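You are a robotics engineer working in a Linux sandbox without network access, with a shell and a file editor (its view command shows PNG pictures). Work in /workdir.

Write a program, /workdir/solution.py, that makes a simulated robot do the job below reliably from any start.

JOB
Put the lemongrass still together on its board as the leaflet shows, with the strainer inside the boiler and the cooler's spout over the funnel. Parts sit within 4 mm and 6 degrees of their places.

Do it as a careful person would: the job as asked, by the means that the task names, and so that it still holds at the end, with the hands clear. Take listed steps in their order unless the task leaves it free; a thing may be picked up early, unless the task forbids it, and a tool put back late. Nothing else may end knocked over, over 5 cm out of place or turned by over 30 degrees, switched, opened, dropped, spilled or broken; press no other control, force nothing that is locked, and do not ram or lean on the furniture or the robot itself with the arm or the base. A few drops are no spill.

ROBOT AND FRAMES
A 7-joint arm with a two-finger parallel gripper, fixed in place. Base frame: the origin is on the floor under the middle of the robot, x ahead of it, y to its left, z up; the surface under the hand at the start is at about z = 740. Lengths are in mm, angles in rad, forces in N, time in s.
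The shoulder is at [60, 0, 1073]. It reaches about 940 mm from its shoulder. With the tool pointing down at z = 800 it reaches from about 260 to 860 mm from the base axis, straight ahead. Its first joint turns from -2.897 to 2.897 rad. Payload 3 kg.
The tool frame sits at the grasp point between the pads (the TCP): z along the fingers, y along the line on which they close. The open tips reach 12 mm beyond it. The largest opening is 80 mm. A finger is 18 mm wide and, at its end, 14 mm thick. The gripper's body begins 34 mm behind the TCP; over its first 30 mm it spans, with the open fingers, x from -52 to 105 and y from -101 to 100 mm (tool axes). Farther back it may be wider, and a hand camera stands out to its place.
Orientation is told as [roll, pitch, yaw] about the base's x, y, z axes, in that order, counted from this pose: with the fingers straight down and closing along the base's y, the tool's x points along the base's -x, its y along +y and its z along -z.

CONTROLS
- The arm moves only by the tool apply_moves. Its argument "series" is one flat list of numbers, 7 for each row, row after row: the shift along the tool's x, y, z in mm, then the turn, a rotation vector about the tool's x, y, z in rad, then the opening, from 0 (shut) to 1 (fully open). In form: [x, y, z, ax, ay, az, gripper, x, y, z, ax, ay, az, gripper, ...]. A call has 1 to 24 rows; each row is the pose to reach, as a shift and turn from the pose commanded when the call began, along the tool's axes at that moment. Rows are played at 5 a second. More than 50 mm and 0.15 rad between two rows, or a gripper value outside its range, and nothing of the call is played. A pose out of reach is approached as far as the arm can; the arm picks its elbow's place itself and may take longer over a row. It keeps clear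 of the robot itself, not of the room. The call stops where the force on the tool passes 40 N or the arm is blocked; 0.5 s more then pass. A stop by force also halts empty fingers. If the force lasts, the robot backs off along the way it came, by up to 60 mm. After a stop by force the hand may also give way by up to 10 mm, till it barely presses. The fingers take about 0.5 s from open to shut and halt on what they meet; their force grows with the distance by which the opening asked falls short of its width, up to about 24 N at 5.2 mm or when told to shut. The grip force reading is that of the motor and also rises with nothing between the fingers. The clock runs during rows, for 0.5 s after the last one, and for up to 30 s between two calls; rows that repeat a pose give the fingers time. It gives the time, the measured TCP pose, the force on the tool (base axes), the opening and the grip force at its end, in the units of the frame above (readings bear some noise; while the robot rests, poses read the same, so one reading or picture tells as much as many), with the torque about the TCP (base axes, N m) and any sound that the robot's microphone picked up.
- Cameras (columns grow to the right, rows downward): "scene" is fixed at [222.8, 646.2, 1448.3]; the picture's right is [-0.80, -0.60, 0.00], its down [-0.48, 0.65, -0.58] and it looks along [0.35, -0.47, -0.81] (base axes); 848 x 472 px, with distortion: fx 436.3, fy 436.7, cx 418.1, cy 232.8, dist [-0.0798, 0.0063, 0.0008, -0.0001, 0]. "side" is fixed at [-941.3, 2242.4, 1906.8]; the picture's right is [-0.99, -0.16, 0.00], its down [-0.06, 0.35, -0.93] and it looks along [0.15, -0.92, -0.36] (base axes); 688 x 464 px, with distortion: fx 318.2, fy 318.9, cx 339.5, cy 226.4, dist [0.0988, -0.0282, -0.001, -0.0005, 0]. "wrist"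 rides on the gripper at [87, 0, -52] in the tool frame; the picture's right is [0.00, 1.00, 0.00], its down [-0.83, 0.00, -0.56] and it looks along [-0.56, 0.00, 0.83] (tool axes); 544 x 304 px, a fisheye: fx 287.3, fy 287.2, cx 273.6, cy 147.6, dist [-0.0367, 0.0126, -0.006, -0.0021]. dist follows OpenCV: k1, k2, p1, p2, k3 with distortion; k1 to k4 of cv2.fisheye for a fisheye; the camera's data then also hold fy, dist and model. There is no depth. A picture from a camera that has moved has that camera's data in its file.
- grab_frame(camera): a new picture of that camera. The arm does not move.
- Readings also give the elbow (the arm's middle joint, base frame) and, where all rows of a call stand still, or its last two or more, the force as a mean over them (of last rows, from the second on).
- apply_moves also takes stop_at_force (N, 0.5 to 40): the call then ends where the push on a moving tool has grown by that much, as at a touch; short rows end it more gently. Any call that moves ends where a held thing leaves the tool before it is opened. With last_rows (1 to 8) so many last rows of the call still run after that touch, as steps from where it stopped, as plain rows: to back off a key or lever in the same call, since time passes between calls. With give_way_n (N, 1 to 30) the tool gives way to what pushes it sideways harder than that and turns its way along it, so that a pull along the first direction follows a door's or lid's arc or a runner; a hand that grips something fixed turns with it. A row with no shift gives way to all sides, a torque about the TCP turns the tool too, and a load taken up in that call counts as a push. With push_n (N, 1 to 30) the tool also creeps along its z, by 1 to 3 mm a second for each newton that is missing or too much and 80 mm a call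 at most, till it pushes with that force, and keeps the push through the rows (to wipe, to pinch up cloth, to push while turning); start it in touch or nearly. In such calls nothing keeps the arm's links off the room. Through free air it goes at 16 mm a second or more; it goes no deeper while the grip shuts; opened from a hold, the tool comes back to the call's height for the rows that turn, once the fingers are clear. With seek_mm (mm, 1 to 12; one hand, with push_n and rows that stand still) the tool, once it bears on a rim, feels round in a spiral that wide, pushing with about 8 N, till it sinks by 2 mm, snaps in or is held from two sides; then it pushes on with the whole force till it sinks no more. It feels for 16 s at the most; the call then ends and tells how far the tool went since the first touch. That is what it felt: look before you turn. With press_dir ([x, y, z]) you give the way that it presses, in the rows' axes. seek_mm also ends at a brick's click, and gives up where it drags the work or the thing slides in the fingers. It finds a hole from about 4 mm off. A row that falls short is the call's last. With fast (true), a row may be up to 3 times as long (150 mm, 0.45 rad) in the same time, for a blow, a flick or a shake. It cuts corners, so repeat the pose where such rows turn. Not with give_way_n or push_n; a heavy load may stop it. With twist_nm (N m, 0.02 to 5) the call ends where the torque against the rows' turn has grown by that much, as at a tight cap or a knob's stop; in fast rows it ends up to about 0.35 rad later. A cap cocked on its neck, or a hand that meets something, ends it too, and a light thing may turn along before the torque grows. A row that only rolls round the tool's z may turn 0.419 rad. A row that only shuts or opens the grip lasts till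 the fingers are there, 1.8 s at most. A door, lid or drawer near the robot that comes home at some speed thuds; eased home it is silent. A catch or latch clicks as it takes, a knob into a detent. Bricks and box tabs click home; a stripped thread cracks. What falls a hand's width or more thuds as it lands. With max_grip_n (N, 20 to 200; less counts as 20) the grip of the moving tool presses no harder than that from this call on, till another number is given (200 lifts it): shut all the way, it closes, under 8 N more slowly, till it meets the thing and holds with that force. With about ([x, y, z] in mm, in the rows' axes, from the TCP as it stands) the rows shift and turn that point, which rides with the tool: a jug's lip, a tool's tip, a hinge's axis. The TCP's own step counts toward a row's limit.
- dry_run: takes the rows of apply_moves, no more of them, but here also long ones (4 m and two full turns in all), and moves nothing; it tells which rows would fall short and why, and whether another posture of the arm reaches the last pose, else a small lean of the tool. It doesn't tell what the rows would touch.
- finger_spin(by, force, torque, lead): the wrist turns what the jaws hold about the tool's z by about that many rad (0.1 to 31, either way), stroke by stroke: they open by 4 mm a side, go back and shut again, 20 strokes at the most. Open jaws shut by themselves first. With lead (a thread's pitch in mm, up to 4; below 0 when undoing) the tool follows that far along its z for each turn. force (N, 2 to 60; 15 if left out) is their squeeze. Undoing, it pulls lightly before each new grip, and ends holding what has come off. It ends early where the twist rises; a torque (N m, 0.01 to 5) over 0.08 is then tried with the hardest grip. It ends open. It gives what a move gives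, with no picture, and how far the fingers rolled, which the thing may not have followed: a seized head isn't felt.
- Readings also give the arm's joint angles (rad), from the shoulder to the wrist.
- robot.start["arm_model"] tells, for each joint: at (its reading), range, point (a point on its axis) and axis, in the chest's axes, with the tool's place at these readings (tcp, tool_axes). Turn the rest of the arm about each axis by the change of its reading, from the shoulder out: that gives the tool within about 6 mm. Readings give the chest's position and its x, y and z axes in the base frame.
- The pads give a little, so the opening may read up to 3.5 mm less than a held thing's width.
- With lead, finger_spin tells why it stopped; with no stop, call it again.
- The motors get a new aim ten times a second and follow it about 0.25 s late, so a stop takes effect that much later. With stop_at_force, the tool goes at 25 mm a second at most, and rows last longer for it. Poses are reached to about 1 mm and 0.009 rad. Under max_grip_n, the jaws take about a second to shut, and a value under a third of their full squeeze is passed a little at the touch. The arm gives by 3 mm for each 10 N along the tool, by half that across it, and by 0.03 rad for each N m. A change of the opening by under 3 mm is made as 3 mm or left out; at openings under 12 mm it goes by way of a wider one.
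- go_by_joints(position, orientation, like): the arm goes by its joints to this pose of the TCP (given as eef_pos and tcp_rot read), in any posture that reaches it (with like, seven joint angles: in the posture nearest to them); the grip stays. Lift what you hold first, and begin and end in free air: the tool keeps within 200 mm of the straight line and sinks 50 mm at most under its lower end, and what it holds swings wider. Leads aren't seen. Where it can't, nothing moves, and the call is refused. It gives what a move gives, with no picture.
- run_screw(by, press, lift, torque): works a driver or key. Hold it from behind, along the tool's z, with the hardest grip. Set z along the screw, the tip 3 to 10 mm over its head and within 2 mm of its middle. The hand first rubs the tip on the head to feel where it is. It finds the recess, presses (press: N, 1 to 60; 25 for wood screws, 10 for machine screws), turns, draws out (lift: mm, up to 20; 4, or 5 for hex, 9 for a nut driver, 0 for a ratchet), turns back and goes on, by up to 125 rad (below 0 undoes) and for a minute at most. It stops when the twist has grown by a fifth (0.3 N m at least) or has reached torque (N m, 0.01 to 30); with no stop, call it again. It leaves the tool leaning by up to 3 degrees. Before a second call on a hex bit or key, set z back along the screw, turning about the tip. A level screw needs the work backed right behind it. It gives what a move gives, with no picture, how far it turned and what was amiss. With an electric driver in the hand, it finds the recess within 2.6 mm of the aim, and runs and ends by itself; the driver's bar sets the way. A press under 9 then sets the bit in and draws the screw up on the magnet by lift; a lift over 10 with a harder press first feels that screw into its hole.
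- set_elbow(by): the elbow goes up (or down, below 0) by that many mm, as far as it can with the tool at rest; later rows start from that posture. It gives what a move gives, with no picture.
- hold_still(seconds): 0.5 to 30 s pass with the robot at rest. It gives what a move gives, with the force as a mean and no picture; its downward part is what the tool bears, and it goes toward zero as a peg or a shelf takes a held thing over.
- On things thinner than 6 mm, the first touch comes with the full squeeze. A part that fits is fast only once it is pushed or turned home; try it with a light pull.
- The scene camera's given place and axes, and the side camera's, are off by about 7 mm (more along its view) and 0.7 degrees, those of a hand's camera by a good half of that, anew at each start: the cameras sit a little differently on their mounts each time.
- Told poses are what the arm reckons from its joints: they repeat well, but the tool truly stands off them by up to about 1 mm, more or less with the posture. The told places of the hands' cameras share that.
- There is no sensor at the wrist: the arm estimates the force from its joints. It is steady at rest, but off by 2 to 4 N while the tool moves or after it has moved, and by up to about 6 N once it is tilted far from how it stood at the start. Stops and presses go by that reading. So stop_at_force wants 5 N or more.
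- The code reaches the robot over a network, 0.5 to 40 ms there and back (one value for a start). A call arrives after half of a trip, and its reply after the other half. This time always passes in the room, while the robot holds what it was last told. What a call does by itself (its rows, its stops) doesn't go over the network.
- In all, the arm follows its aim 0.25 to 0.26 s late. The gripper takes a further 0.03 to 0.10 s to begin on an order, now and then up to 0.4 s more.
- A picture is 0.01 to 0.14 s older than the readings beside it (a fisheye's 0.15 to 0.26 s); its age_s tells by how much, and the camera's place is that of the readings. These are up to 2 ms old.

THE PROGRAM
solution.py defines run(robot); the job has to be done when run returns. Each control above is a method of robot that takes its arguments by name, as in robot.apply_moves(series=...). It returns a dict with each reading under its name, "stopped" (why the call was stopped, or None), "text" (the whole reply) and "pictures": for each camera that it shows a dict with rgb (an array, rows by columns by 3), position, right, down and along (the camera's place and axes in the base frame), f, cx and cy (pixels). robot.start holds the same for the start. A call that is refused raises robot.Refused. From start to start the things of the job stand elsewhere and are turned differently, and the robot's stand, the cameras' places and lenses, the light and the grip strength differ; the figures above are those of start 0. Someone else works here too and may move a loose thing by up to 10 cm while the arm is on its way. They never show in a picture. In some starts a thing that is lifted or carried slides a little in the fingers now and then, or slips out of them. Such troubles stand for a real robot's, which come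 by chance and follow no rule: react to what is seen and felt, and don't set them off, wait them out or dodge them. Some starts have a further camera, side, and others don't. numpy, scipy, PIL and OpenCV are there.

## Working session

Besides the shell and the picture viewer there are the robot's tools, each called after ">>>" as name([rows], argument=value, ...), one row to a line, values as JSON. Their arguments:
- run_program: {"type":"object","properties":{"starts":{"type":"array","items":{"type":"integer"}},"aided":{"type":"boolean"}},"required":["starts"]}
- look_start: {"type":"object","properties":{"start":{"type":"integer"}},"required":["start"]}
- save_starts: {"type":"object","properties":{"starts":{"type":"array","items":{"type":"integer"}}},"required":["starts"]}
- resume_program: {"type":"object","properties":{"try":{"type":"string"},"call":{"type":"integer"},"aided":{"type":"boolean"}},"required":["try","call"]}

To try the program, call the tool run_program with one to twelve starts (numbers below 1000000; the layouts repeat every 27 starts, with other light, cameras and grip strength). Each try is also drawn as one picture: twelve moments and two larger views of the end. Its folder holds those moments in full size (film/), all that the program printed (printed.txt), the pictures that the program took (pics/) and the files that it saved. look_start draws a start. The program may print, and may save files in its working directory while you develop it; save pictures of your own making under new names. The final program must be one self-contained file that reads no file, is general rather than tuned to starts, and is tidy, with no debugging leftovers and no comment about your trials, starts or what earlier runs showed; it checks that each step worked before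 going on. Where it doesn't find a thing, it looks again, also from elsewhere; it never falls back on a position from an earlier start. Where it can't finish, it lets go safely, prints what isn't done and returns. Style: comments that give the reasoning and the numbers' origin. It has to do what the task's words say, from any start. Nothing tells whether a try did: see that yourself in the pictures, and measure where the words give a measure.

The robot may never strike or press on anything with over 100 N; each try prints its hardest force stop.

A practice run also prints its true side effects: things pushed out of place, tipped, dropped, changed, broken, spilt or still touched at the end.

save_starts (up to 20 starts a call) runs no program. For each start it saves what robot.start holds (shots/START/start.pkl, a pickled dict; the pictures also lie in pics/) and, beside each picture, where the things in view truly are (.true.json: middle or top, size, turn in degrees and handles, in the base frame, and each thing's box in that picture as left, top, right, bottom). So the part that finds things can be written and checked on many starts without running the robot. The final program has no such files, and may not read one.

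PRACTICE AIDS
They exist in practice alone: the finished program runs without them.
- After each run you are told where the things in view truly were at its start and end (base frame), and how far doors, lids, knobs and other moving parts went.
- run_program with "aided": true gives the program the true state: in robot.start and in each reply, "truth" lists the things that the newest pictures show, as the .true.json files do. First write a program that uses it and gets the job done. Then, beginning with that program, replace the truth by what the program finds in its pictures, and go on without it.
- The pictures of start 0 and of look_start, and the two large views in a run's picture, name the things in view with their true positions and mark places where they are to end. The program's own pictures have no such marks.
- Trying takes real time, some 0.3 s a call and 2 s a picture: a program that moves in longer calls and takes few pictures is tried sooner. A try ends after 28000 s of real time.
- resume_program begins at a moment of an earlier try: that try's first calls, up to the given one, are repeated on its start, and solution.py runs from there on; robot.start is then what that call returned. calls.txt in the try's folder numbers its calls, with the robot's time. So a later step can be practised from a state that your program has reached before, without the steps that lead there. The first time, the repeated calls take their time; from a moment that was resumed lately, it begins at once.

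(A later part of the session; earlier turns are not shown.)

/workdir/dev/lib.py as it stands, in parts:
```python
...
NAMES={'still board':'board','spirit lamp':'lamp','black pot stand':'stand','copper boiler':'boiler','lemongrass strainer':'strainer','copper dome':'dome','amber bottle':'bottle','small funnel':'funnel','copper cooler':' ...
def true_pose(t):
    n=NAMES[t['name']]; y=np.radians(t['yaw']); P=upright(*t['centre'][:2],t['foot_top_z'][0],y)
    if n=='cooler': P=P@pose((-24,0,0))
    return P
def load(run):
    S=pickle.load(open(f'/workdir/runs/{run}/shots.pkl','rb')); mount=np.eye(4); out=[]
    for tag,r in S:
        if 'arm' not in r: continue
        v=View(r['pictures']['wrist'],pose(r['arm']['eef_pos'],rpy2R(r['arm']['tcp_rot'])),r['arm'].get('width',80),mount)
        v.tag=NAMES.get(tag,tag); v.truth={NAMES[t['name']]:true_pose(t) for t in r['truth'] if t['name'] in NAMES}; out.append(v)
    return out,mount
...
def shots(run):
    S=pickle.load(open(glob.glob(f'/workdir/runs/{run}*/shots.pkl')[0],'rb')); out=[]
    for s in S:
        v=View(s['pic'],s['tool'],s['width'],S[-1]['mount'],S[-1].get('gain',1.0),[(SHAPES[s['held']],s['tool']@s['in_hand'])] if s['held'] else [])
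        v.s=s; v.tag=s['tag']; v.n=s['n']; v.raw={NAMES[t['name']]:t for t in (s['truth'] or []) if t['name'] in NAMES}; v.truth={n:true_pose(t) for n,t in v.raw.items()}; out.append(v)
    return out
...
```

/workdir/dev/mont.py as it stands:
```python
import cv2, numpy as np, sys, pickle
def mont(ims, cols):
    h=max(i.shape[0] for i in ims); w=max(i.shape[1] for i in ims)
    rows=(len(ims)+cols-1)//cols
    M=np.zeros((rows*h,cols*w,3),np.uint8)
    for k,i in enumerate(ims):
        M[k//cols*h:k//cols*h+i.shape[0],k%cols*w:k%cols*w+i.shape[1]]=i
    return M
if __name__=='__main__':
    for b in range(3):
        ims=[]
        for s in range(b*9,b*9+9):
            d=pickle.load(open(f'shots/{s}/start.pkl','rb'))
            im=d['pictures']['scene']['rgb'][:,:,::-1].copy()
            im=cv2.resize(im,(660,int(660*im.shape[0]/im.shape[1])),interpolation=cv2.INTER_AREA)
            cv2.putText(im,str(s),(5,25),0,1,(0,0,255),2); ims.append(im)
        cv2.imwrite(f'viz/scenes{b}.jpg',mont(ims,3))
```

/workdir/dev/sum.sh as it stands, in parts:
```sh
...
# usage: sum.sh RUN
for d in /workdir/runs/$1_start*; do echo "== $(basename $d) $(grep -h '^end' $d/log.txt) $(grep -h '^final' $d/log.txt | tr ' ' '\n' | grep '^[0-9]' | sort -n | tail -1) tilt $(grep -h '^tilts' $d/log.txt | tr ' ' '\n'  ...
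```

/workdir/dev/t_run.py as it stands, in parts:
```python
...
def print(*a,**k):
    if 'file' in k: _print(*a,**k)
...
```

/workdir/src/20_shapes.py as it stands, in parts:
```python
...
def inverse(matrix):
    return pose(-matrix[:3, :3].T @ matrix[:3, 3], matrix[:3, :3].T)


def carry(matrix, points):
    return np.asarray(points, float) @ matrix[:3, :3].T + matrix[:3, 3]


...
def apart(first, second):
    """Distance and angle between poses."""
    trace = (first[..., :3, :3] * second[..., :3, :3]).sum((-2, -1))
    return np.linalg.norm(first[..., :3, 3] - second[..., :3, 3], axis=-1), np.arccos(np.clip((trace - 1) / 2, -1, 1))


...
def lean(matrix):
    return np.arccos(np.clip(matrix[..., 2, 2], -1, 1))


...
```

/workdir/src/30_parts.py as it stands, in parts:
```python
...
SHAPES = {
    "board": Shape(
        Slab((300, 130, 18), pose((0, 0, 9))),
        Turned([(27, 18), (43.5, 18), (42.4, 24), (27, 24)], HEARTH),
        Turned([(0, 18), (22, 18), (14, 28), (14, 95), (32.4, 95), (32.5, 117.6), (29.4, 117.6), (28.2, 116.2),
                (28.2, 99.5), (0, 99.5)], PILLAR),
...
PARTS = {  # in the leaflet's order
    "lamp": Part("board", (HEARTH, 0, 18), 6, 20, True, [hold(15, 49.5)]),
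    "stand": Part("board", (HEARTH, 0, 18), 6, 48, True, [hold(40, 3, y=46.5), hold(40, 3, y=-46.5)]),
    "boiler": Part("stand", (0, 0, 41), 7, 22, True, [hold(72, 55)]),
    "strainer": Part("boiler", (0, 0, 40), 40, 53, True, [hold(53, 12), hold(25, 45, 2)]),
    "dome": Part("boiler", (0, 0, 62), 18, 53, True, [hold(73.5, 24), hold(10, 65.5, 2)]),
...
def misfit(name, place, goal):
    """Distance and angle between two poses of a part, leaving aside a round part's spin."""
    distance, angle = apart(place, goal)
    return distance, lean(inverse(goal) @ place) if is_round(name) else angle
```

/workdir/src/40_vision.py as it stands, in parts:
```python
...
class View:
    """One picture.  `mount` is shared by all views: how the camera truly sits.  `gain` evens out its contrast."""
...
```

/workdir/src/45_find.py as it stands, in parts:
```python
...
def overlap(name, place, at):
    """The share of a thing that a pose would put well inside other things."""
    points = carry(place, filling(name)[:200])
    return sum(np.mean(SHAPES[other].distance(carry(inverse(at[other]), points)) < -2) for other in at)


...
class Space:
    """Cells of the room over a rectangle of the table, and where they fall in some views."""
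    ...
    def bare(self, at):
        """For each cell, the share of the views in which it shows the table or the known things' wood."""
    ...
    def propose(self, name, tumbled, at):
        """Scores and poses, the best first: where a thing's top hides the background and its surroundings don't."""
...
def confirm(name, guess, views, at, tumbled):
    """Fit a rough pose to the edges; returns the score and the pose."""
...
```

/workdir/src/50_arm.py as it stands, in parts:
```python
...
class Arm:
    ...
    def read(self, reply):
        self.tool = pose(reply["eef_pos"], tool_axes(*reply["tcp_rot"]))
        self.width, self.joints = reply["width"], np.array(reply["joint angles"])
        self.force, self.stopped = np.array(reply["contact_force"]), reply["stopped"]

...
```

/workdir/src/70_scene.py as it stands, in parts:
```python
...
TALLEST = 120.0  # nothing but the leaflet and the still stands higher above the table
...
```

View /workdir/runs/034_start82/film.png

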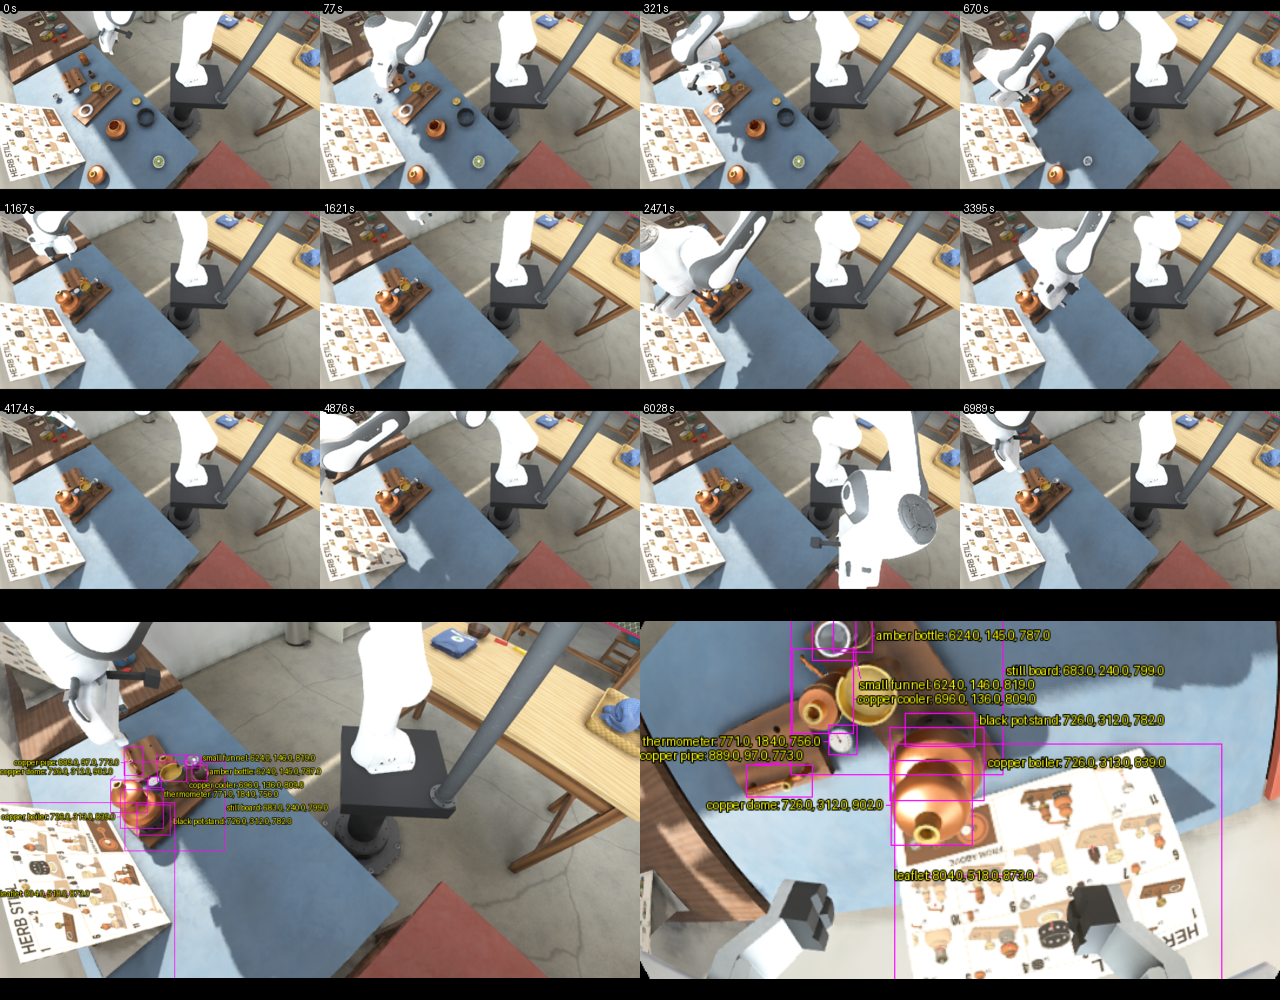

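```bash
cd /workdir && cat src/40_vision.py; cat dev/t_run.py | head -90
```

```text
# ----------------------------------------------------------------------------
# Pictures of the wrist camera, and fitting shapes to their edges.
# ----------------------------------------------------------------------------

def sample(image, pixels):
    """The image's values at any array of (column, row) places."""
    flat = pixels.reshape(-1, 2).astype(np.float32)
    padded = np.resize(flat, (-(-len(flat) // 512) or 1, 512, 2)) if len(flat) else np.zeros((1, 1, 2), np.float32)
    values = cv2.remap(image, padded, None, cv2.INTER_LINEAR)
    return values.reshape(-1, *image.shape[2:])[:len(flat)].reshape(*pixels.shape[:-1], *image.shape[2:])


class View:
    """One picture.  `mount` is shared by all views: how the camera truly sits.  `gain` evens out its contrast."""

    def __init__(self, picture, tool, opening, mount, gain=1.0, load=()):
        self.rgb = picture["rgb"].astype(np.float32)
        left, _, right = np.linalg.svd(np.array([picture[k] for k in ("right", "down", "along")]).T)
        self.told = pose(picture["position"], left @ right)
        self.focal = np.array([picture["f"], picture["fy"]])
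        self.centre = np.array([picture["cx"], picture["cy"]])
        self.bend = np.append(np.array(picture["dist"])[::-1], 1.0)
        self.tool, self.mount, self.gain, self.load = tool, mount, gain, list(load)
        self.free = self.unobstructed(opening)

    @property
    def camera(self):
        return self.told @ self.mount

    def lens(self, local):
        """Pixels of points in the camera's frame (OpenCV's fisheye model)."""
        across = np.hypot(local[..., 0], local[..., 1]) + 1e-9
        angle = np.arctan2(across, local[..., 2])
        reach = angle * np.polyval(self.bend, np.minimum(angle, 1.2) ** 2)
        return local[..., :2] * (reach / across)[..., None] * self.focal + self.centre

    def project(self, points):
        return self.lens(carry(inverse(self.camera), points))

    def rays(self, pixels):
        """Directions in the base frame in which some pixels look."""
        flat = (pixels - self.centre) / self.focal
        angle = reach = np.linalg.norm(flat, axis=1, keepdims=True) + 1e-9
        for _ in range(5):
            angle = reach / np.polyval(self.bend, angle ** 2)
        return np.hstack([flat / reach * np.sin(angle), np.cos(angle)]) @ self.camera[:3, :3].T

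    def unobstructed(self, opening):
        """1 where the picture shows the room, 0 on the fingers and the dark corners."""
        rows, columns = self.rgb.shape[:2]
        free = np.zeros((rows, columns), np.uint8)
        cv2.circle(free, tuple(int(c) for c in self.centre), int(self.focal[0] * 1.0), 1, -1)
        for side in (-1, 1):
            for near, far in zip(FINGER, FINGER[1:]):
                corners = [(x * half, side * (opening / 2 + y), z)
                           for z, half, *ys in (near, far) for x in (-1, 1) for y in ys]
                hull = cv2.convexHull(self.project(carry(self.tool, corners)).astype(np.int32))
                cv2.fillConvexPoly(free, hull, 0)
        return cv2.erode(free, np.ones((7, 7), np.uint8), borderValue=0).astype(np.float32)

    def slopes(self):
        """By how much each colour changes from pixel to pixel, along rows and along columns."""
        smooth = cv2.GaussianBlur(self.rgb * self.gain, (0, 0), 0.7)
        return np.array([cv2.Sobel(smooth, cv2.CV_32F, k, 1 - k) / 8 for k in (1, 0)])

    def grain(self):
        """Per pixel, the doubled direction of the edge there, of length up to 1."""
        dx, dy = self.slopes()
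        xx, yy, xy = (dx * dx).sum(-1), (dy * dy).sum(-1), (dx * dy).sum(-1)
        return np.dstack([xx - yy, 2 * xy]) * (self.free / (xx + yy + 8.0 ** 2))[..., None]

    def tints(self):
        """Per pixel: blue against red, green against both, and brightness, all as logarithms."""
        red, green, blue = np.log(cv2.GaussianBlur(self.rgb, (0, 0), 0.8) + 8).transpose(2, 0, 1)
        return np.dstack([blue - red, green - (red + blue) / 2, (red + green + blue) / 3])

    def outline(self, shape, place, others=(), pitch=3.0):
        """The shape's visible edge points (own frame), their pixels and normals."""
        eye = carry(inverse(place), self.camera[:3, 3])
        spacing = pitch * np.linalg.norm(eye - shape.middle) / self.focal[0]
        points, directions = shape.edges(eye, spacing)
        world = carry(place, points)
        pixels = self.project(world)
        tangent = self.project(carry(place, points + directions)) - pixels
        keep = (sample(self.free, pixels) > 0.99) & (np.linalg.norm(tangent, axis=1) > 0.3 * pitch / spacing)
        for other, where in [*others, *self.load]:
            if other is shape:
                continue
            back = inverse(where)
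            keep[keep] = ~other.hides(carry(back, world[keep]), carry(back, self.camera[:3, 3]), slack=-0.7)
        return points[keep], pixels[keep], unit(tangent[keep][:, ::-1] * [1, -1])

    def agreement(self, pixels, normals):
        """Near 1 where the picture has an edge with that normal, 0 on average elsewhere."""
        doubled = np.stack([normals[..., 0] ** 2 - normals[..., 1] ** 2, 2 * normals[..., 0] * normals[..., 1]], -1)
        return (sample(self.grain, pixels) * doubled).sum(-1)

    def edge_near(self, pixels, normals, reach):
        """How far along each normal the likeliest edge lies, and how clear it is (0 to 1)."""
        steps = np.arange(-reach - 1.0, reach + 1.01, 0.25)
        across = pixels[:, None] + steps[:, None] * normals[:, None]
        along = normals[:, None, ::-1] * [1, -1]
        colours = sum(sample(self.rgb, across + k * along) for k in (-1, 0, 1)) / 3
        slope = np.linalg.norm(colours[:, 6:] - colours[:, :-6], axis=-1) / 1.5 * self.gain
        before, here, after, steps = slope[:, :-2], slope[:, 1:-1], slope[:, 2:], steps[4:-4]
        merit = np.where((here >= before) & (here > after), np.sqrt(here), 0) * np.exp(-(steps / reach) ** 2)
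        best = np.arange(len(pixels)), merit.argmax(1)
        before, here, after = before[best], here[best], after[best]
        fine = 0.125 * (after - before) / np.maximum(2 * here - before - after, 1e-6)
        return steps[best[1]] + np.clip(fine, -0.2, 0.2), np.clip((here - 5) / 15, 0, 1) * (merit[best] > 0)


def gain_for(views):
    """The factor that makes a dim or soft camera's edges as steep as a good one's: 60 a pixel for the top hundredth."""
    steepness = np.concatenate([np.linalg.norm(view.slopes(), axis=(0, 3))[view.free > 0] for view in views])
    return float(np.clip(60 / np.percentile(steepness, 99), 1, 3))


class Portrait:
    """All the edges that one picture shows on a thing, to be fitted like a shape from about the same place.

    A held part is so near the camera that its drawn outline, which is a little off, would mislead.
    """

    error = 0.0

    def __init__(self, view, shape, place):
        self.middle = shape.middle
        smooth = cv2.GaussianBlur(view.rgb, (0, 0), 0.8).astype(np.uint8)
        lines = cv2.Canny(smooth, 25 / view.gain, 50 / view.gain, L2gradient=True)
        pixels = np.argwhere(lines * view.free > 0)[::2, ::-1].astype(float)
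        angle = np.arctan2(*sample(view.grain, pixels).T[::-1]) / 2
        normals = np.column_stack([np.cos(angle), np.sin(angle)])
        pixels += view.edge_near(pixels, normals, 1.0)[0][:, None] * normals
        rays, beside = (view.rays(pixels + k * normals[:, ::-1] * [1, -1]) @ place[:3, :3] for k in (0, 1))
        eye = carry(inverse(place), view.camera[:3, 3])
        least, depths = np.ones(len(rays)), np.zeros(len(rays))
        for depth in range(20, 220):  # where each ray first enters the shape, or passes it within 1 mm
            room = shape.distance(eye + depth * rays).clip(0)
            depths[room < least], least = depth, np.minimum(least, room)
        on = depths > 0
        self.points, self.directions = eye + depths[on, None] * rays[on], unit(beside - rays)[on]

    def edges(self, eye, spacing):
        return self.points, self.directions


def nudged(matrix, change, pivot):
    """A pose shifted by change[:3] and turned by change[3:] about a pivot, in the base frame."""
    spin = turn(change[3:])
    return pose(pivot + spin @ (matrix[:3, 3] - pivot) + change[:3], spin @ matrix[:3, :3])


def edge_equations(view, shape, place, others, reach, pivot, axes=np.eye(3)):
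    """Weighted rows of a least-squares step: by the thing's pose, by the camera's mount, and the gaps."""
    points, pixels, normals = view.outline(shape, place, others)
    world = carry(place, points)
    local = carry(inverse(view.camera), world)
    # An edge counts as met within 0.8 px, or within the shape's own error where that shows larger.
    coarse = np.maximum(1, shape.error * view.focal[0] / np.linalg.norm(local, axis=1) / 0.8)
    gap, clear = view.edge_near(pixels, normals, max(reach, 1.5 * coarse.max(initial=1)))
    by_local = np.stack([((view.lens(local + 0.1 * axis) - pixels) * normals).sum(1) / 0.1 for axis in np.eye(3)], 1)
    by_world = by_local @ view.camera[:3, :3].T
    by_pose = np.hstack([by_world @ axes, np.cross(world - pivot, by_world) @ axes])
    by_mount = -np.hstack([by_local, np.cross(local, by_local)])
    # Neighbouring points err alike, so a long outline counts for less than its points' number.
    weight = np.sqrt(clear / (1 + (gap / (0.3 * reach * coarse)) ** 2) / (0.4 ** 2 + 0.08 ** 2 * len(gap))) / coarse
    hits = clear * (np.abs(gap) < 0.8 * coarse)
    return by_pose * weight[:, None], by_mount * weight[:, None], gap * weight, hits


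def fit(shape, guess, views, freedom, others=(), axes=np.eye(3), reaches=(3, 2, 1.5, 1.5)):
    """Draw a pose to the edges in some views.

    freedom: how far the guess may be off, along and about the three axes.
    Returns the pose and the share of the outline that lies on edges.
    """
    place, total = guess, np.zeros(6)
    prior = np.diag(1 / np.maximum(freedom, 1e-6))
    for reach in reaches:
        pivot = carry(place, shape.middle)
        rows, _, gaps, hits = (np.concatenate(part) for part in zip(
            *(edge_equations(view, shape, place, others, reach, pivot, axes) for view in views)))
        change = np.linalg.lstsq(np.vstack([rows, prior]), np.append(gaps, -prior @ total), rcond=None)[0]
        total += change
        place = nudged(place, np.append(axes @ change[:3], axes @ change[3:]), pivot)
    return place, hits.sum() / (len(hits) + 10)


def slide(shape, guess, views, span, step, others=(), axes=np.eye(3)[:2]):
    """The shift of a pose, within a span along some axes, that fits the edges best, and its score."""
    line = np.arange(-span, span + 0.01, step)
    shifts = np.stack(np.meshgrid(*[line] * len(axes)), -1).reshape(-1, len(axes))
    score, count = np.zeros(len(shifts)), 0
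    for view in views:
        points, _, normals = view.outline(shape, guess, others, pitch=4.0)
        score += view.agreement(view.project(carry(guess, points) + (shifts @ axes)[:, None]), normals).sum(1)
        count += len(points)
    best = score.argmax()
    return shifted(guess, shifts[best] @ axes), score[best] / (count + 10)


def twirl(shape, guess, views, others):
    """The turn of a pose about its own axis that puts most of its outline on edges.

    A fit alone can hide a thin spout behind its body, or settle with its one edge on the other.
    """
    def support(place):
        return sum(view.agreement(*view.outline(shape, place, others)[1:]).sum() for view in views)

    for angles in np.arange(0, 360, 2), np.arange(-1.5, 1.6, 0.5):
        guess = max(guess @ pose(axes=about(2, np.radians(angles))), key=support)
    return guess


def calibrate_roughly(shape, place, views):
    """Bring a thing's outline within a fit's reach in views from all round; changes their mount in place.

    In each picture the outline is off by the thing's shift on the table less the camera's across its view.
    """
    rows, shifts = [], []
    for view in views:
        across = view.camera[:3, :2].T
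        rows.append(np.hstack([across[:, :2], -np.eye(2)]))
        shifts.append(across @ (slide(shape, place, [view], 28, 1, axes=across)[0] - place)[:3, 3])
    change = np.linalg.lstsq(np.vstack([*rows, 0.1 * np.eye(4)]), np.concatenate([*shifts, np.zeros(4)]), rcond=None)[0]
    views[0].mount[:] = views[0].mount @ pose((*change[2:], 0))
    return shifted(place, (*change[:2], 0))


def calibrate(sightings, mount):
    """Find the camera's true seat from things seen in several views; changes mount in place.

    sightings: lists [shape, pose, views, others, freedom]; the poses are improved too.
    """
    total = np.zeros((len(sightings) + 1, 6))
    freedom = np.array([s[4] for s in sightings] + [[4, 4, 4, 0.01, 0.01, 0.01]])  # the maker's tolerance
    prior = np.diag(1 / np.maximum(freedom.ravel(), 1e-6))
    for reach in (5, 4, 3, 2, 1.5, 1.5):
        rows, gaps = [prior], [-prior @ total.ravel()]
        for k, (shape, place, views, others, _) in enumerate(sightings):
            for view in views:
                by_pose, by_mount, gap, _ = edge_equations(view, shape, place, others, reach, place[:3, 3])
                row = np.zeros((len(gap), total.size))
                row[:, 6 * k:6 * k + 6], row[:, -6:] = by_pose, by_mount
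                rows.append(row)
                gaps.append(gap)
        change = np.linalg.lstsq(np.vstack(rows), np.concatenate(gaps), rcond=None)[0].reshape(-1, 6)
        total += change
        for sighting, step in zip(sightings, change):
            sighting[1] = nudged(sighting[1], step, sighting[1][:3, 3])
        mount[:] = mount @ pose(change[-1, :3], turn(change[-1, 3:]))

import pickle, time, traceback, resource
NAMES={'still board':'board','spirit lamp':'lamp','black pot stand':'stand','copper boiler':'boiler','lemongrass strainer':'strainer','copper dome':'dome','amber bottle':'bottle','small funnel':'funnel','copper cooler':'cooler','copper pipe':'pipe','thermometer':'thermometer','drilled block':'block','leaflet':'leaflet'}
def true_pose(t):
    n=NAMES[t['name']]; y=np.radians(t['yaw']); P=upright(*t['centre'][:2],t['foot_top_z'][0],y)
    if n=='cooler': P=P@pose((-24,0,0))
    return P
F=open('log.txt','w'); J=open('joints.txt','w')
def log(*a): print(*a,file=F,flush=True)
def f1(v): return '('+' '.join('%.1f'%x for x in v)+')'
class Spy:
    """Passes calls on; keeps the truth for the log only."""
    def __init__(s,r): s.r=r; s.start=r.start; s.Refused=r.Refused; s.T={}; s.raw={}; s.note(r.start); s.shots=[]; s.n=0; s.last=r.start; s.tag=''; s.hook=None
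    def note(s,rep):
        for t in rep.get('truth') or []:
            if t['name'] in NAMES: s.T[NAMES[t['name']]]=true_pose(t); s.raw[NAMES[t['name']]]=t
    def grab_frame(s,**k):
        rep=s.r.grab_frame(**k); s.n+=1; s.note(rep); j=s.job
        s.shots.append(dict(pic=rep['pictures']['wrist'],truth=rep.get('truth'),tool=j.arm.tool,width=j.arm.width,held=j.held,in_hand=j.in_hand,at=dict(j.at),lost=dict(j.lost),done=set(j.done),blue=j.blue,table=j.table,half=j.half,mount=j.mount.copy(),gain=j.gain,n=s.n,tag=s.tag)); return rep
    def go_by_joints(s,**k):
        q=s.last['joint angles']; rep=s.r.go_by_joints(**k); s.n+=1; s.last=rep; log('      unwind',s.n,f1(q),f1(rep['joint angles']),rep['stopped']); return rep
    def apply_moves(s,**k):
        rep=s.hook and s.hook(s,k) or s.r.apply_moves(**k); s.n+=1; s.last=rep
        print(s.n,s.tag.replace(' ','_'),int(bool(s.job.held)),*rep['eef_pos'],*rep['tcp_rot'],*rep['joint angles'],*rep['elbow'],file=J,flush=True)
        extra=[l for l in rep['text'].split('\n') if not l.startswith(('t:','eef_pos','tcp_rot','contact_force','moment','width','grasp_force','joint','elbow','chest','mean','stops so far'))]
        if rep['stopped'] or any(extra): log('      call',s.n,'t',rep['t'],'|'.join(extra).replace('the force on the tool changed by as much as was asked; the commanded pose now lies on the row\'s line, as far along as the tool got','force')[:130],'F',rep['contact_force'],'w',rep['width'])
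        return rep
_catch=Arm.catch_up
def catch(s,tool):
    if not s.stopped: log('      catch up','%.1f %.3f'%apart(s.tool,tool),f1(s.joints))
    return _catch(s,tool)
Arm.catch_up=catch
class Dev(Job):
    troubles=0
    def err(s,name,place):
        T=s.robot.T.get(name)
        if T is None: return 'tilt %.0f'%np.degrees(lean(place))
        t=s.robot.raw[name]
        if t['tilt']>4: return 'mid %s true %s tilt %.0f/%d'%(f1(carry(place,SHAPES[name].middle)),f1(t['centre']),np.degrees(lean(place)),t['tilt'])
        return 'err '+f1((place-T)[:3,3])+('' if is_round(name) else ' yaw %.1f'%np.degrees(wrap(heading(place)-heading(T))))+' tilt %.0f/%d'%(np.degrees(lean(place)),t['tilt'])
    def note(s,t):
        log('TROUBLE',s.robot.n,str(t)[:75],f1(s.arm.tool[:3,3])); s.troubles+=1
        if s.troubles>globals().get('LIMIT',12): raise RuntimeError('too many')
    def locate(s,name,*a):
        was=s.at[name]; ok=super().locate(name,*a)
        log('   locate',s.robot.n,name,ok,'%.2f'%s.score,'moved',f1((s.at[name]-was)[:3,3]),s.err(name,s.at[name])); return ok
    def check_hand(s,view):
        was=s.in_hand; ok=super().check_hand(view) or ""
        log('   hand',s.robot.n,ok,'%.2f'%s.score,'slid',f1((s.in_hand-was)[:3,3]),f1(np.degrees(Rotation.from_matrix(s.in_hand[:3,:3]@was[:3,:3].T).as_rotvec())),s.err(s.held,view.tool@s.in_hand),'w',s.arm.width); return ok
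    def examine(s,name,views):
        was=s.at[name]; ok=super().examine(name,views); p=s.at.get(name,s.lost.get(name))
        d,a=misfit(name,p,seat_of(name,s.at)) if all(o in s.at for o in supports(name)) else (-1,0)
        log('   examine',s.robot.n,name,ok,'%.2f'%s.score,'misfit %.1f %.1f'%(d,np.degrees(a)),s.err(name,p)); return ok
    def lose(s,name):
        log('   lose',s.robot.n,name,s.err(name,s.at[name])); return super().lose(name)
    def put_back(s):
        log('   back'); return super().put_back()
    def inspect(s):
        s.robot.tag='inspect'; return super().inspect()
    def study(s,name):
        s.robot.tag='study '+name; r=super().study(name); log('   study',s.robot.n,name,'%.2f'%s.score,s.err(name,s.at[name])); return r
    def seek(s,name,*a):
        s.robot.tag='seek '+name; r=super().seek(name,*a); log('   seek',s.robot.n,name,'%.2f'%s.score,s.err(name,s.at[name])); return r
    def take(s,name,grip):
        s.robot.tag=name; log(name,'call',s.robot.n,'t',s.robot.last['t'],'cost %.1f lean %.0f pitch %.0f width %.0f'%(grip.cost,np.degrees(np.pi-lean(grip.place@grip.tool)),np.degrees(np.pi-lean(grip.tool)),grip.width)); return super().take(name,grip)
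    def lower(s,goal):
        r=super().lower(goal); log('   lower %.1f'%r); return r
    def put_down(s,goals):
        log('   aside'); return super().put_down(goals)
    def release(s,place,*a):
        n=s.held; super().release(place,*a); T=s.robot.T
        if n in T and 'board' in T: log('   rel',f1(carry(inverse(T['board']),T[n][:3,3])),'yaw %.0f'%np.degrees(wrap(heading(T[n])-heading(T['board']))))
    def survey(s):
        spy=s.robot; spy.tag='survey'; super().survey()
        log('survey',spy.n,'gain %.2f'%s.gain,'mount',f1(s.mount[:3,3]),f1(np.degrees(Rotation.from_matrix(s.mount[:3,:3]).as_rotvec())),' '.join(n[:4]+' '+s.err(n,s.at[n]) for n in s.at if n in spy.T and (apart(s.at[n],spy.T[n])[0]>2.5 or n in('cooler','pipe'))))
    def nudge(s,name):
        log('   nudge',name,s.err(name,s.at[name])); return super().nudge(name)
    def shed(s):
        log('   shed',s.held); return super().shed()
_print=print
def print(*a,**k):
    if 'file' in k: _print(*a,**k)
def run(robot):
    spy=Spy(robot); job=spy.job=Dev(spy); t0=time.process_time()
    if 'HOOK' in globals(): spy.hook=HOOK
    try:
        ok=job.build(); job.withdraw(); T=spy.T
        if T: log('final',' '.join('%s %.1f'%(n[:4],misfit(n,T[n],seat_of(n,T))[0]) for n in PARTS)); log('tilts',*(spy.raw[n]['tilt'] for n in PARTS))
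    except Exception: log(traceback.format_exc()); _print('crash')
    _print(len(job.done),job.troubles); log('end',len(job.done),'t',spy.last['t'],'cpu %.0f'%(time.process_time()-t0),'MB',resource.getrusage(0).ru_maxrss//1000)
```

```bash
cd /workdir/dev && cat > t_s82.py <<'E'
from lib import *
import time
S=pickle.load(open('/workdir/runs/034_start82/shots.pkl','rb'))
print(len(S)); S=[s for s in S if 440<s['n']<640]; pickle.dump(S,open('s82.pkl','wb'))
print([(s['n'],s['tag'][:6]) for s in S][:60])
s=S[25]; print({k:np.round(v[:3,3]) for k,v in s['lost'].items()}, {k:np.round(v[:3,3]) for k,v in s['at'].items()})
print([t for t in s['truth'] if 'cooler' in t['name']])
E
python3 t_s82.py | cut -c1-1500
```

```text
933
[(442, 'cooler'), (446, 'cooler'), (448, 'cooler'), (454, 'cooler'), (456, 'cooler'), (458, 'cooler'), (460, 'cooler'), (462, 'cooler'), (465, 'inspec'), (467, 'inspec'), (470, 'inspec'), (472, 'inspec'), (474, 'inspec'), (478, 'seek c'), (481, 'seek c'), (483, 'seek c'), (486, 'seek c'), (489, 'seek c'), (491, 'seek c'), (493, 'seek c'), (495, 'seek c'), (497, 'seek c'), (499, 'seek c'), (503, 'seek c'), (505, 'seek c'), (508, 'seek c'), (511, 'seek c'), (515, 'seek c'), (517, 'seek c'), (519, 'seek c'), (521, 'seek c'), (525, 'seek c'), (528, 'seek c'), (530, 'seek c'), (533, 'seek c'), (535, 'seek c'), (538, 'seek c'), (542, 'seek c'), (544, 'seek c'), (546, 'seek c'), (548, 'seek c'), (550, 'seek c'), (555, 'seek c'), (560, 'seek c'), (562, 'seek c'), (567, 'seek c'), (569, 'seek c'), (571, 'seek c'), (573, 'seek c'), (575, 'seek c'), (577, 'seek c'), (582, 'seek c'), (588, 'seek c'), (592, 'seek c'), (594, 'seek c'), (598, 'seek c'), (602, 'seek c'), (604, 'seek c'), (606, 'seek c'), (608, 'seek c')]
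{'cooler': array([676., 191., 837.])} {'block': array([858.,  71., 740.]), 'thermometer': array([771., 183., 740.]), 'pipe': array([888.,  98., 744.]), 'leaflet': array([679., 673., 740.]), 'board': array([682., 240., 740.]), 'lamp': array([727., 311., 758.]), 'stand': array([727., 311., 758.]), 'boiler': array([726., 311., 799.]), 'strainer': array([727., 311., 839.]), 'dome': array([727., 311., 861.]), 'bottle': array([623., 145., 758.]), 'funnel': array([623., 146., 801.])}
[{'name': 'copper cooler', 'centre': [696.0, 136.0, 809.0], 'size': [102.0, 54.0, 103.0], 'yaw': -107.0, 'tilt': 0, 'foot_top_z': [758.0, 861.0]}]
```

```bash
cd /workdir/dev && cat > t_s82.py <<'E'
from lib import *
import time
S=pickle.load(open('s82.pkl','rb'))
V=[View(s['pic'],s['tool'],s['width'],s['mount'],s['gain']) for s in S if 450<s['n']<476]
s=S[25]; at=s['at']; T=true_pose([t for t in s['truth'] if 'cooler' in t['name']][0]); print(T[:3,3])
sp=Space(V,s['blue'],s['table'],s['half'],TALLEST)
t=time.time(); P=list(itertools.islice(sp.propose('cooler',True,at),400)); print(len(P),time.time()-t)
for i,(sc,p) in enumerate(P):
    d=apart(p,T)
    if i<5 or (d[0]<25 and lean(p)<0.3): print(i,round(sc,2),np.round(carry(p,SHAPES['cooler'].middle)),round(np.degrees(lean(p))),round(d[0]))
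print('confirm truth',confirm('cooler',T,V,at,True)[0], overlap('cooler',T,at))
b=sp.bare(at); c=carry(inverse(sp.frame),T[:3,3]); i,j=np.rint((c[:2]+s['half'])/5).astype(int); print(np.round(b[::2,i,j],2))
E
python3 t_s82.py | cut -c1-300 | head -30
```

```text
[703.01692091 158.95131414 758.        ]
400 6.731544017791748
0 0.5 [685. 178. 817.] 75 106
1 0.5 [707. 122. 767.] 90 69
2 0.5 [645. 212. 810.] 0 56
3 0.49 [664. 136. 774.] 105 44
4 0.49 [537.   9. 763.] 105 255
121 0.44 [697. 125. 792.] 0 22
308 0.42 [694. 135. 810.] 0 4
confirm truth 0.7753469 0.0
[0.14 0.16 0.2  0.14 0.2  0.06 0.04 0.07 0.04 0.04 0.04 0.04 0.04]
```

```bash
cd /workdir/dev && ls ../runs | tr '\n' ' ' | cut -c1-3000; echo; du -sh ../runs; df -h /workdir | tail -1; grep -c "   shed" ../runs/*/log.txt | grep -v ":0" | sed 's/..\/runs\///; s/\/log.txt//' | tr '\n' ' '; ls ../runs/*/shots.pkl | wc -l
```

```text
002_start1 004_start26 005_start20 006_start22 007_start20 008_start15 009_start27 009_start28 009_start29 009_start30 009_start31 009_start32 009_start33 009_start34 009_start35 009_start36 009_start37 009_start38 010_start0 011_start3 012_start11 012_start13 012_start14 012_start16 012_start17 012_start18 012_start7 012_start9 013_start0 013_start21 014_start1 014_start2 014_start4 014_start5 014_start6 014_start8 015_start1 015_start10 015_start12 015_start2 015_start5 015_start6 016_start12 017_start12 018_start1 018_start10 018_start12 018_start19 018_start23 018_start24 019_start24 020_start24 021_start24 022_start0 022_start11 022_start12 022_start13 022_start14 022_start3 022_start7 022_start9 023_start15 023_start16 023_start17 023_start9 024_start9 025_start15 025_start18 025_start20 025_start21 025_start22 025_start24 025_start25 025_start26 025_start9 026_start18 026_start20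 026_start25 026_start9 027_start28 027_start30 028_start40 028_start41 028_start42 028_start43 028_start44 028_start45 028_start46 028_start47 028_start48 029_start41 029_start43 029_start49 029_start50 029_start51 029_start52 029_start53 029_start54 029_start55 029_start56 030_start52 031_start47 032_start40 033_start41 033_start57 033_start58 033_start59 033_start60 033_start61 033_start62 033_start63 033_start64 033_start65 033_start66 034_start67 034_start72 034_start78 034_start82 035_start100 035_start101 

9.5G	../runs
/dev/vda        252G   12G   70G  15% /
028_start43:3 028_start45:3 029_start43:1 029_start51:2 029_start55:1 029_start56:2 033_start41:2 033_start65:1 034_start67:3 034_start72:6 034_start78:6 034_start82:4 105
```

```bash
cd /workdir/dev && cat t_prop.py | head -40; grep -c "   seek" ../runs/*/log.txt | grep -v ":0" | sed 's/..\/runs\///; s/\/log.txt//' | tr '\n' ' '; echo; python3 - <<'E'
import pickle
for r in ['014_start1','022_start0','025_start15','028_start43']:
    S=pickle.load(open(f'/workdir/runs/{r}/shots.pkl','rb')); print(r,list(S[0].keys()) if isinstance(S[0],dict) else 'old')
E
```

```text
from lib import *
import time,itertools
R=collections.defaultdict(list)
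ORDER=["board","leaflet","block","boiler","dome","stand","cooler","strainer","lamp","bottle","thermometer","funnel","pipe"]
for name,V,T,m in surveys():
    t0=time.time(); blue=table_tints(V); fr,half=find_table(V,blue)
    sg=[[SHAPES[n],p,V,[],[.01]*6] for n,p in T.items() if n in PARTS or n=='board']; calibrate(sg,m)
    t0=time.time();sp=Space(V,blue,fr,half,130); known={}
    for n in ORDER:
        if n not in T: continue
        rnd=n in PARTS and PARTS[n].round
        st=pose(axes=about(2,np.radians(np.arange(0,360,360 if rnd else 6))))
        P=list(itertools.islice(sp.propose(n,[st],known),100))
        ok=[apart(p,T[n])[0]<(14 if n!='leaflet' else 25) and (rnd or abs(wrap((heading(p)-heading(T[n]))*(2 if n=='block' else 1)))<0.3) for s,p in P]
        k=ok.index(True) if any(ok) else -1
        R[n].append((k,round(float(P[k][0])*100),round(float(apart(P[k][1],T[n])[0]))) if P else None)
        known[n]=T[n]
    print('%.0fs'%(time.time()-t0),end=' ')
print()
for n,r in R.items(): print(n,' '.join(('%d/%d/%d'%x if x[0]>=0 else 'X') if x else '-' for x in r))
013_start21:1 014_start1:1 014_start6:3 015_start1:3 015_start10:1 015_start12:7 015_start2:1 015_start5:1 015_start6:1 018_start1:2 018_start24:2 022_start11:1 022_start12:2 022_start13:1 022_start7:2 023_start15:1 023_start16:1 023_start17:2 025_start15:1 025_start20:7 025_start21:1 025_start22:2 025_start25:6 025_start9:1 026_start18:2 026_start20:1 026_start9:1 027_start28:23 027_start30:11 028_start40:1 028_start41:2 028_start42:1 028_start43:6 028_start45:3 028_start47:1 029_start43:1 029_start51:2 029_start52:2 029_start53:1 029_start55:1 029_start56:2 033_start41:2 033_start60:1 033_start65:1 033_start66:2 034_start67:18 034_start72:6 034_start78:6 034_start82:17 
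014_start1 ['pic', 'truth', 'tool', 'width', 'held', 'in_hand', 'at', 'lost', 'done', 'blue', 'table', 'half', 'mount', 'n', 'tag']
022_start0 ['pic', 'truth', 'tool', 'width', 'held', 'in_hand', 'at', 'lost', 'done', 'blue', 'table', 'half', 'mount', 'n', 'tag']
025_start15 ['pic', 'truth', 'tool', 'width', 'held', 'in_hand', 'at', 'lost', 'done', 'blue', 'table', 'half', 'mount', 'n', 'tag']
028_start43 ['pic', 'truth', 'tool', 'width', 'held', 'in_hand', 'at', 'lost', 'done', 'blue', 'table', 'half', 'mount', 'n', 'tag']
```

```bash
cd /workdir/dev && cat > mk_seeks.py <<'E'
from lib import *
E=[]
for f in sorted(glob.glob('/workdir/runs/0[123]*/shots.pkl')):
    run=f.split('/')[-2]
    if run<'013' or '   seek' not in open(f.replace('shots.pkl','log.txt')).read(): continue
    S=pickle.load(open(f,'rb')); seen=set()
    if not isinstance(S[0],dict) or 'lost' not in S[0]: continue
    for i,s in enumerate(S):
        if s['tag'].startswith('seek') and S[i-1]['tag']!=s['tag']:
            n=s['tag'].split()[1]
            if n not in PARTS: continue
            raw=None
            for q in S[i:i+4]:
                for t in q['truth'] or []:
                    if NAMES.get(t['name'])==n: raw=t
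            if raw is None or (n,round(raw['centre'][0]/10),round(raw['centre'][1]/10)) in seen: continue
            seen.add((n,round(raw['centre'][0]/10),round(raw['centre'][1]/10)))
            pre=[q for q in S[max(0,i-10):i] if not q['held']]
            E.append(dict(run=run,name=n,raw=raw,pre=pre,s=s,close=S[i:i+4]))
    del S
print(len(E)); pickle.dump(E,open('seeks.pkl','wb'))
for e in E: print(e['run'][:3]+e['run'][9:],e['name'][:4],e['raw']['tilt'],int(e['raw']['foot_top_z'][0]),end=' | ')
E
time python3 mk_seeks.py | cut -c1-3000
```

```text
112
01321 bott 0 740 | 0141 ther 54 722 | 0146 bott 90 736 | 0146 bott 90 732 | 0146 bott 90 732 | 0151 lamp 0 740 | 0151 cool 0 740 | 01510 stra 0 740 | 01512 funn 0 740 | 01512 stan 0 758 | 01512 pipe 90 738 | 01512 bott 0 758 | 01512 lamp 0 758 | 0152 boil 0 740 | 0155 pipe 0 740 | 0156 pipe 90 738 | 0181 boil 0 740 | 0181 bott 0 740 | 01824 stan 0 740 | 01824 stra 0 740 | 02211 boil 0 740 | 02212 stan 0 740 | 02212 bott 0 740 | 02213 stra 0 740 | 0227 stra 0 740 | 0227 ther 0 740 | 02315 boil 0 740 | 02316 bott 0 740 | 02317 boil 0 740 | 02317 dome 0 740 | 02520 pipe 90 738 | 02520 pipe 90 738 | 02520 pipe 90 738 | 02520 pipe 90 738 | 02520 pipe 90 738 | 02521 boil 0 740 | 02522 lamp 0 740 | 02522 stan 0 740 | 02525 pipe 0 744 | 0259 bott 79 738 | 02618 lamp 0 740 | 02618 ther 9 972 | 02620 cool 8 840 | 0269 bott 90 732 | 02728 funn 61 721 | 02728 lamp 0 740 | 02728 lamp 0 740 | 02728 stan 0 740 | 02728 boil 0 740 | 02728 stra 0 740 | 02728 dome 0 740 | 02728 bott 0 740 | 02730 lamp 0 740 | 02730 stan 0 740 | 02730 boil 0 740 | 02730 boil 0 740 | 02730 stra 83 728 | 02730 dome 0 740 | 02730 bott 0 740 | 02730 funn 61 721 | 02730 cool 0 757 | 02730 pipe 90 738 | 02730 ther 0 740 | 02840 ther 9 971 | 02841 stan 0 758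 | 02842 pipe 0 744 | 02843 funn 61 719 | 02843 ther 54 721 | 02843 ther 1 740 | 02843 funn 61 719 | 02843 funn 61 719 | 02843 ther 90 733 | 02845 boil 0 740 | 02845 dome 0 740 | 02845 pipe 0 740 | 02847 ther 10 971 | 02943 bott 90 732 | 02951 dome 0 740 | 02951 ther 0 740 | 02952 ther 10 971 | 02952 pipe 0 929 | 02953 ther 10 971 | 02955 stan 0 740 | 02956 stan 0 740 | 02956 funn 61 727 | 03341 stra 53 727 | 03341 dome 0 740 | 03360 bott 0 740 | 03365 cool 90 717 | 03366 ther 9 971 | 03467 stan 0 740 | 03467 stra 83 732 | 03467 bott 0 740 | 03467 funn 62 727 | 03472 stra 0 740 | 03472 bott 0 740 | 03472 funn 62 727 | 03472 cool 89 729 | 03472 pipe 0 740 | 03472 ther 54 722 | 03478 stra 0 740 | 03478 bott 90 732 | 03478 funn 0 740 | 03478 cool 90 717 | 03478 pipe 0 740 | 03478 ther 54 723 | 03482 funn 0 740 | 03482 funn 0 758 | 03482 stra 0 740 | 03482 bott 90 732 | 03482 cool 0 758 | 03482 ther 0 740 | 
real	0m7.005s
user	0m1.417s
sys	0m2.487s
```

```bash
cd /workdir/dev && cat > t_rank.py <<'E'
from lib import *
import time
E=pickle.load(open('seeks.pkl','rb')); out=[]
for k,e in enumerate(E):
    if k%2!=int(sys.argv[1]) or e['raw']['foot_top_z'][0]>800: continue
    s=e['s']; n=e['name']; at={o:p for o,p in s['at'].items() if o!=n}
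    V=[View(q['pic'],q['tool'],q['width'],s['mount'],s.get('gain',1)) for q in e['pre']]
    sp=Space(V,s['blue'],s['table'],s['half'],TALLEST)
    P=list(itertools.islice(sp.propose(n,True,at),600))
    out.append((k,P))
pickle.dump(out,open(f'rank{sys.argv[1]}.pkl','wb'))
E
(python3 t_rank.py 0 & python3 t_rank.py 1; wait) 2>&1 | tail -3
cat > t_rank2.py <<'E'
from lib import *
E=pickle.load(open('seeks.pkl','rb')); R=sorted(pickle.load(open('rank0.pkl','rb'))+pickle.load(open('rank1.pkl','rb')),key=lambda x:x[0])
def nms(n,P,d,a):
    K=[]
    for s,p in P:
        if not any(np.linalg.norm((p-q)[:3,3])<d and (misfit(n,p,q)[1] if n=='pipe' else lean(inverse(q)@p))<a for _,q in K): K.append((s,p))
        if len(K)>150: break
    return K
def rank(e,P):
    n=e['name']
    for i,(s,p) in enumerate(P):
        t=np.degrees(lean(p))
        if np.linalg.norm(carry(p,SHAPES[n].middle)-e['raw']['centre'])<(30 if n=='cooler' else 16) and abs(t-e['raw']['tilt'])<20: return i
    return -1
for k,P in R:
    e=E[k]; r=[rank(e,P),rank(e,nms(e['name'],P,12,0.3)),rank(e,nms(e['name'],P,20,0.6))]
    if r[0]>8 or r[0]<0: print(k,e['run'],e['name'],e['raw']['tilt'],e['raw']['foot_top_z'][0],r)
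print(len(R))
E
python3 t_rank2.py
```

```text
0 013_start21 bottle 0 740.0 [-1, -1, -1]
1 014_start1 thermometer 54 722.0 [-1, -1, -1]
2 014_start6 bottle 90 736.0 [-1, -1, -1]
6 015_start1 cooler 0 740.0 [56, -1, -1]
9 015_start12 stand 0 758.0 [-1, -1, -1]
11 015_start12 bottle 0 758.0 [26, 20, 13]
12 015_start12 lamp 0 758.0 [-1, -1, -1]
18 018_start24 stand 0 740.0 [44, 37, 21]
21 022_start12 stand 0 740.0 [67, 57, 33]
37 025_start22 stand 0 740.0 [26, 21, 12]
38 025_start25 pipe 0 744.0 [224, -1, 138]
40 026_start18 lamp 0 740.0 [32, 14, 11]
44 027_start28 funnel 61 721.0 [-1, -1, -1]
45 027_start28 lamp 0 740.0 [-1, -1, -1]
46 027_start28 lamp 0 740.0 [172, 84, 47]
47 027_start28 stand 0 740.0 [39, 33, 17]
53 027_start30 stand 0 740.0 [23, 18, 10]
60 027_start30 cooler 0 757.0 [10, -1, 7]
62 027_start30 thermometer 0 740.0 [11, 10, -1]
64 028_start41 stand 0 758.0 [-1, -1, -1]
65 028_start42 pipe 0 744.0 [-1, -1, -1]
70 028_start43 funnel 61 719.0 [27, 22, 10]
77 029_start51 dome 0 740.0 [32, 24, 12]
78 029_start51 thermometer 0 740.0 [9, 3, 2]
82 029_start55 stand 0 740.0 [38, 33, 17]
83 029_start56 stand 0 740.0 [32, 28, 14]
84 029_start56 funnel 61 727.0 [9, 5, 6]
90 034_start67 stand 0 740.0 [38, 30, 15]
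105 034_start78 thermometer 54 723.0 [12, 8, 5]
106 034_start82 funnel 0 740.0 [12, 7, 4]
107 034_start82 funnel 0 758.0 [137, 84, 49]
110 034_start82 cooler 0 758.0 [121, 103, 79]
104
```

```bash
cd /workdir/dev && cat >> t_rank2.py <<'E'
print('upright only')
for k,P in R:
    e=E[k]
    if e['raw']['tilt']>5: continue
    U=[(s,p) for s,p in P if lean(p)<0.01]
    r=[rank(e,P),rank(e,U),rank(e,nms(e['name'],U,12,0.3)),len(U)]
    if r[1]>3 or r[1]<0: print(k,e['run'],e['name'],e['raw']['tilt'],e['raw']['foot_top_z'][0],r, e['raw']['centre'], len(e['pre']))
E
python3 t_rank2.py | sed -n '/upright only/,$p'; for r in 013_start21 015_start12 028_start41 028_start42; do grep "  seek\|  lose" ../runs/$r/log.txt | head -8 | cut -c1-100; done
```

```text
upright only
0 013_start21 bottle 0 740.0 [-1, -1, -1, 10] [434.0, -43.0, 769.0] 7
6 015_start1 cooler 0 740.0 [56, 4, -1, 70] [832.0, -119.0, 791.0] 10
9 015_start12 stand 0 758.0 [-1, -1, -1, 0] [445.0, 374.0, 782.0] 10
12 015_start12 lamp 0 758.0 [-1, -1, -1, 11] [445.0, 373.0, 776.0] 10
38 025_start25 pipe 0 744.0 [224, 64, 64, 117] [892.0, 107.0, 773.0] 10
40 026_start18 lamp 0 740.0 [32, 6, 6, 14] [229.0, 658.0, 758.0] 10
45 027_start28 lamp 0 740.0 [-1, -1, -1, 8] [391.0, 239.0, 758.0] 9
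60 027_start30 cooler 0 757.0 [10, 8, -1, 53] [764.0, 122.0, 808.0] 10
64 028_start41 stand 0 758.0 [-1, -1, -1, 0] [604.0, 300.0, 782.0] 10
65 028_start42 pipe 0 744.0 [-1, -1, -1, 102] [892.0, 177.0, 773.0] 10
107 034_start82 funnel 0 758.0 [137, 5, 5, 9] [677.0, 331.0, 777.0] 9
110 034_start82 cooler 0 758.0 [121, 5, 2, 40] [696.0, 136.0, 809.0] 10
   seek 173 bottle 0.74 err (0.9 -0.5 0.0) tilt 0/0
   lose 64 funnel err (0.6 -0.4 0.1) tilt 0/0
   seek 101 funnel 0.80 err (1.3 -0.4 0.0) tilt 0/0
   lose 143 stand err (1.1 -1.1 0.1) tilt 0/0
   seek 178 stand 0.48 err (1.1 -0.0 -0.9) tilt 0/0
   lose 350 pipe mid (490.2 331.7 957.6) true (667.0 424.0 747.0) tilt 0/90
   seek 413 pipe 0.61 mid (607.4 735.2 749.7) true (667.0 424.0 747.0) tilt 93/90
   lose 470 bottle err (-3.5 -1.9 -0.4) tilt 10/0
   seek 512 bottle 0.54 err (1.7 0.5 -0.1) tilt 0/0
   lose 52 board err (-46.6 -40.7 0.1) yaw 0.8 tilt 0/0
   seek 79 board 0.58 err (0.5 0.5 0.0) yaw 0.2 tilt 0/0
   lose 122 stand err (-0.4 0.8 0.0) tilt 0/0
   seek 1030 stand 0.32 err (119.2 478.0 48.3) tilt 84/0
   lose 1034 stand err (119.2 478.0 48.3) tilt 84/0
   lose 235 pipe err (-0.9 -0.1 -0.0) yaw 0.5 tilt 0/0
   seek 275 pipe 0.44 err (-1.0 1.4 0.0) yaw 0.2 tilt 0/0
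```

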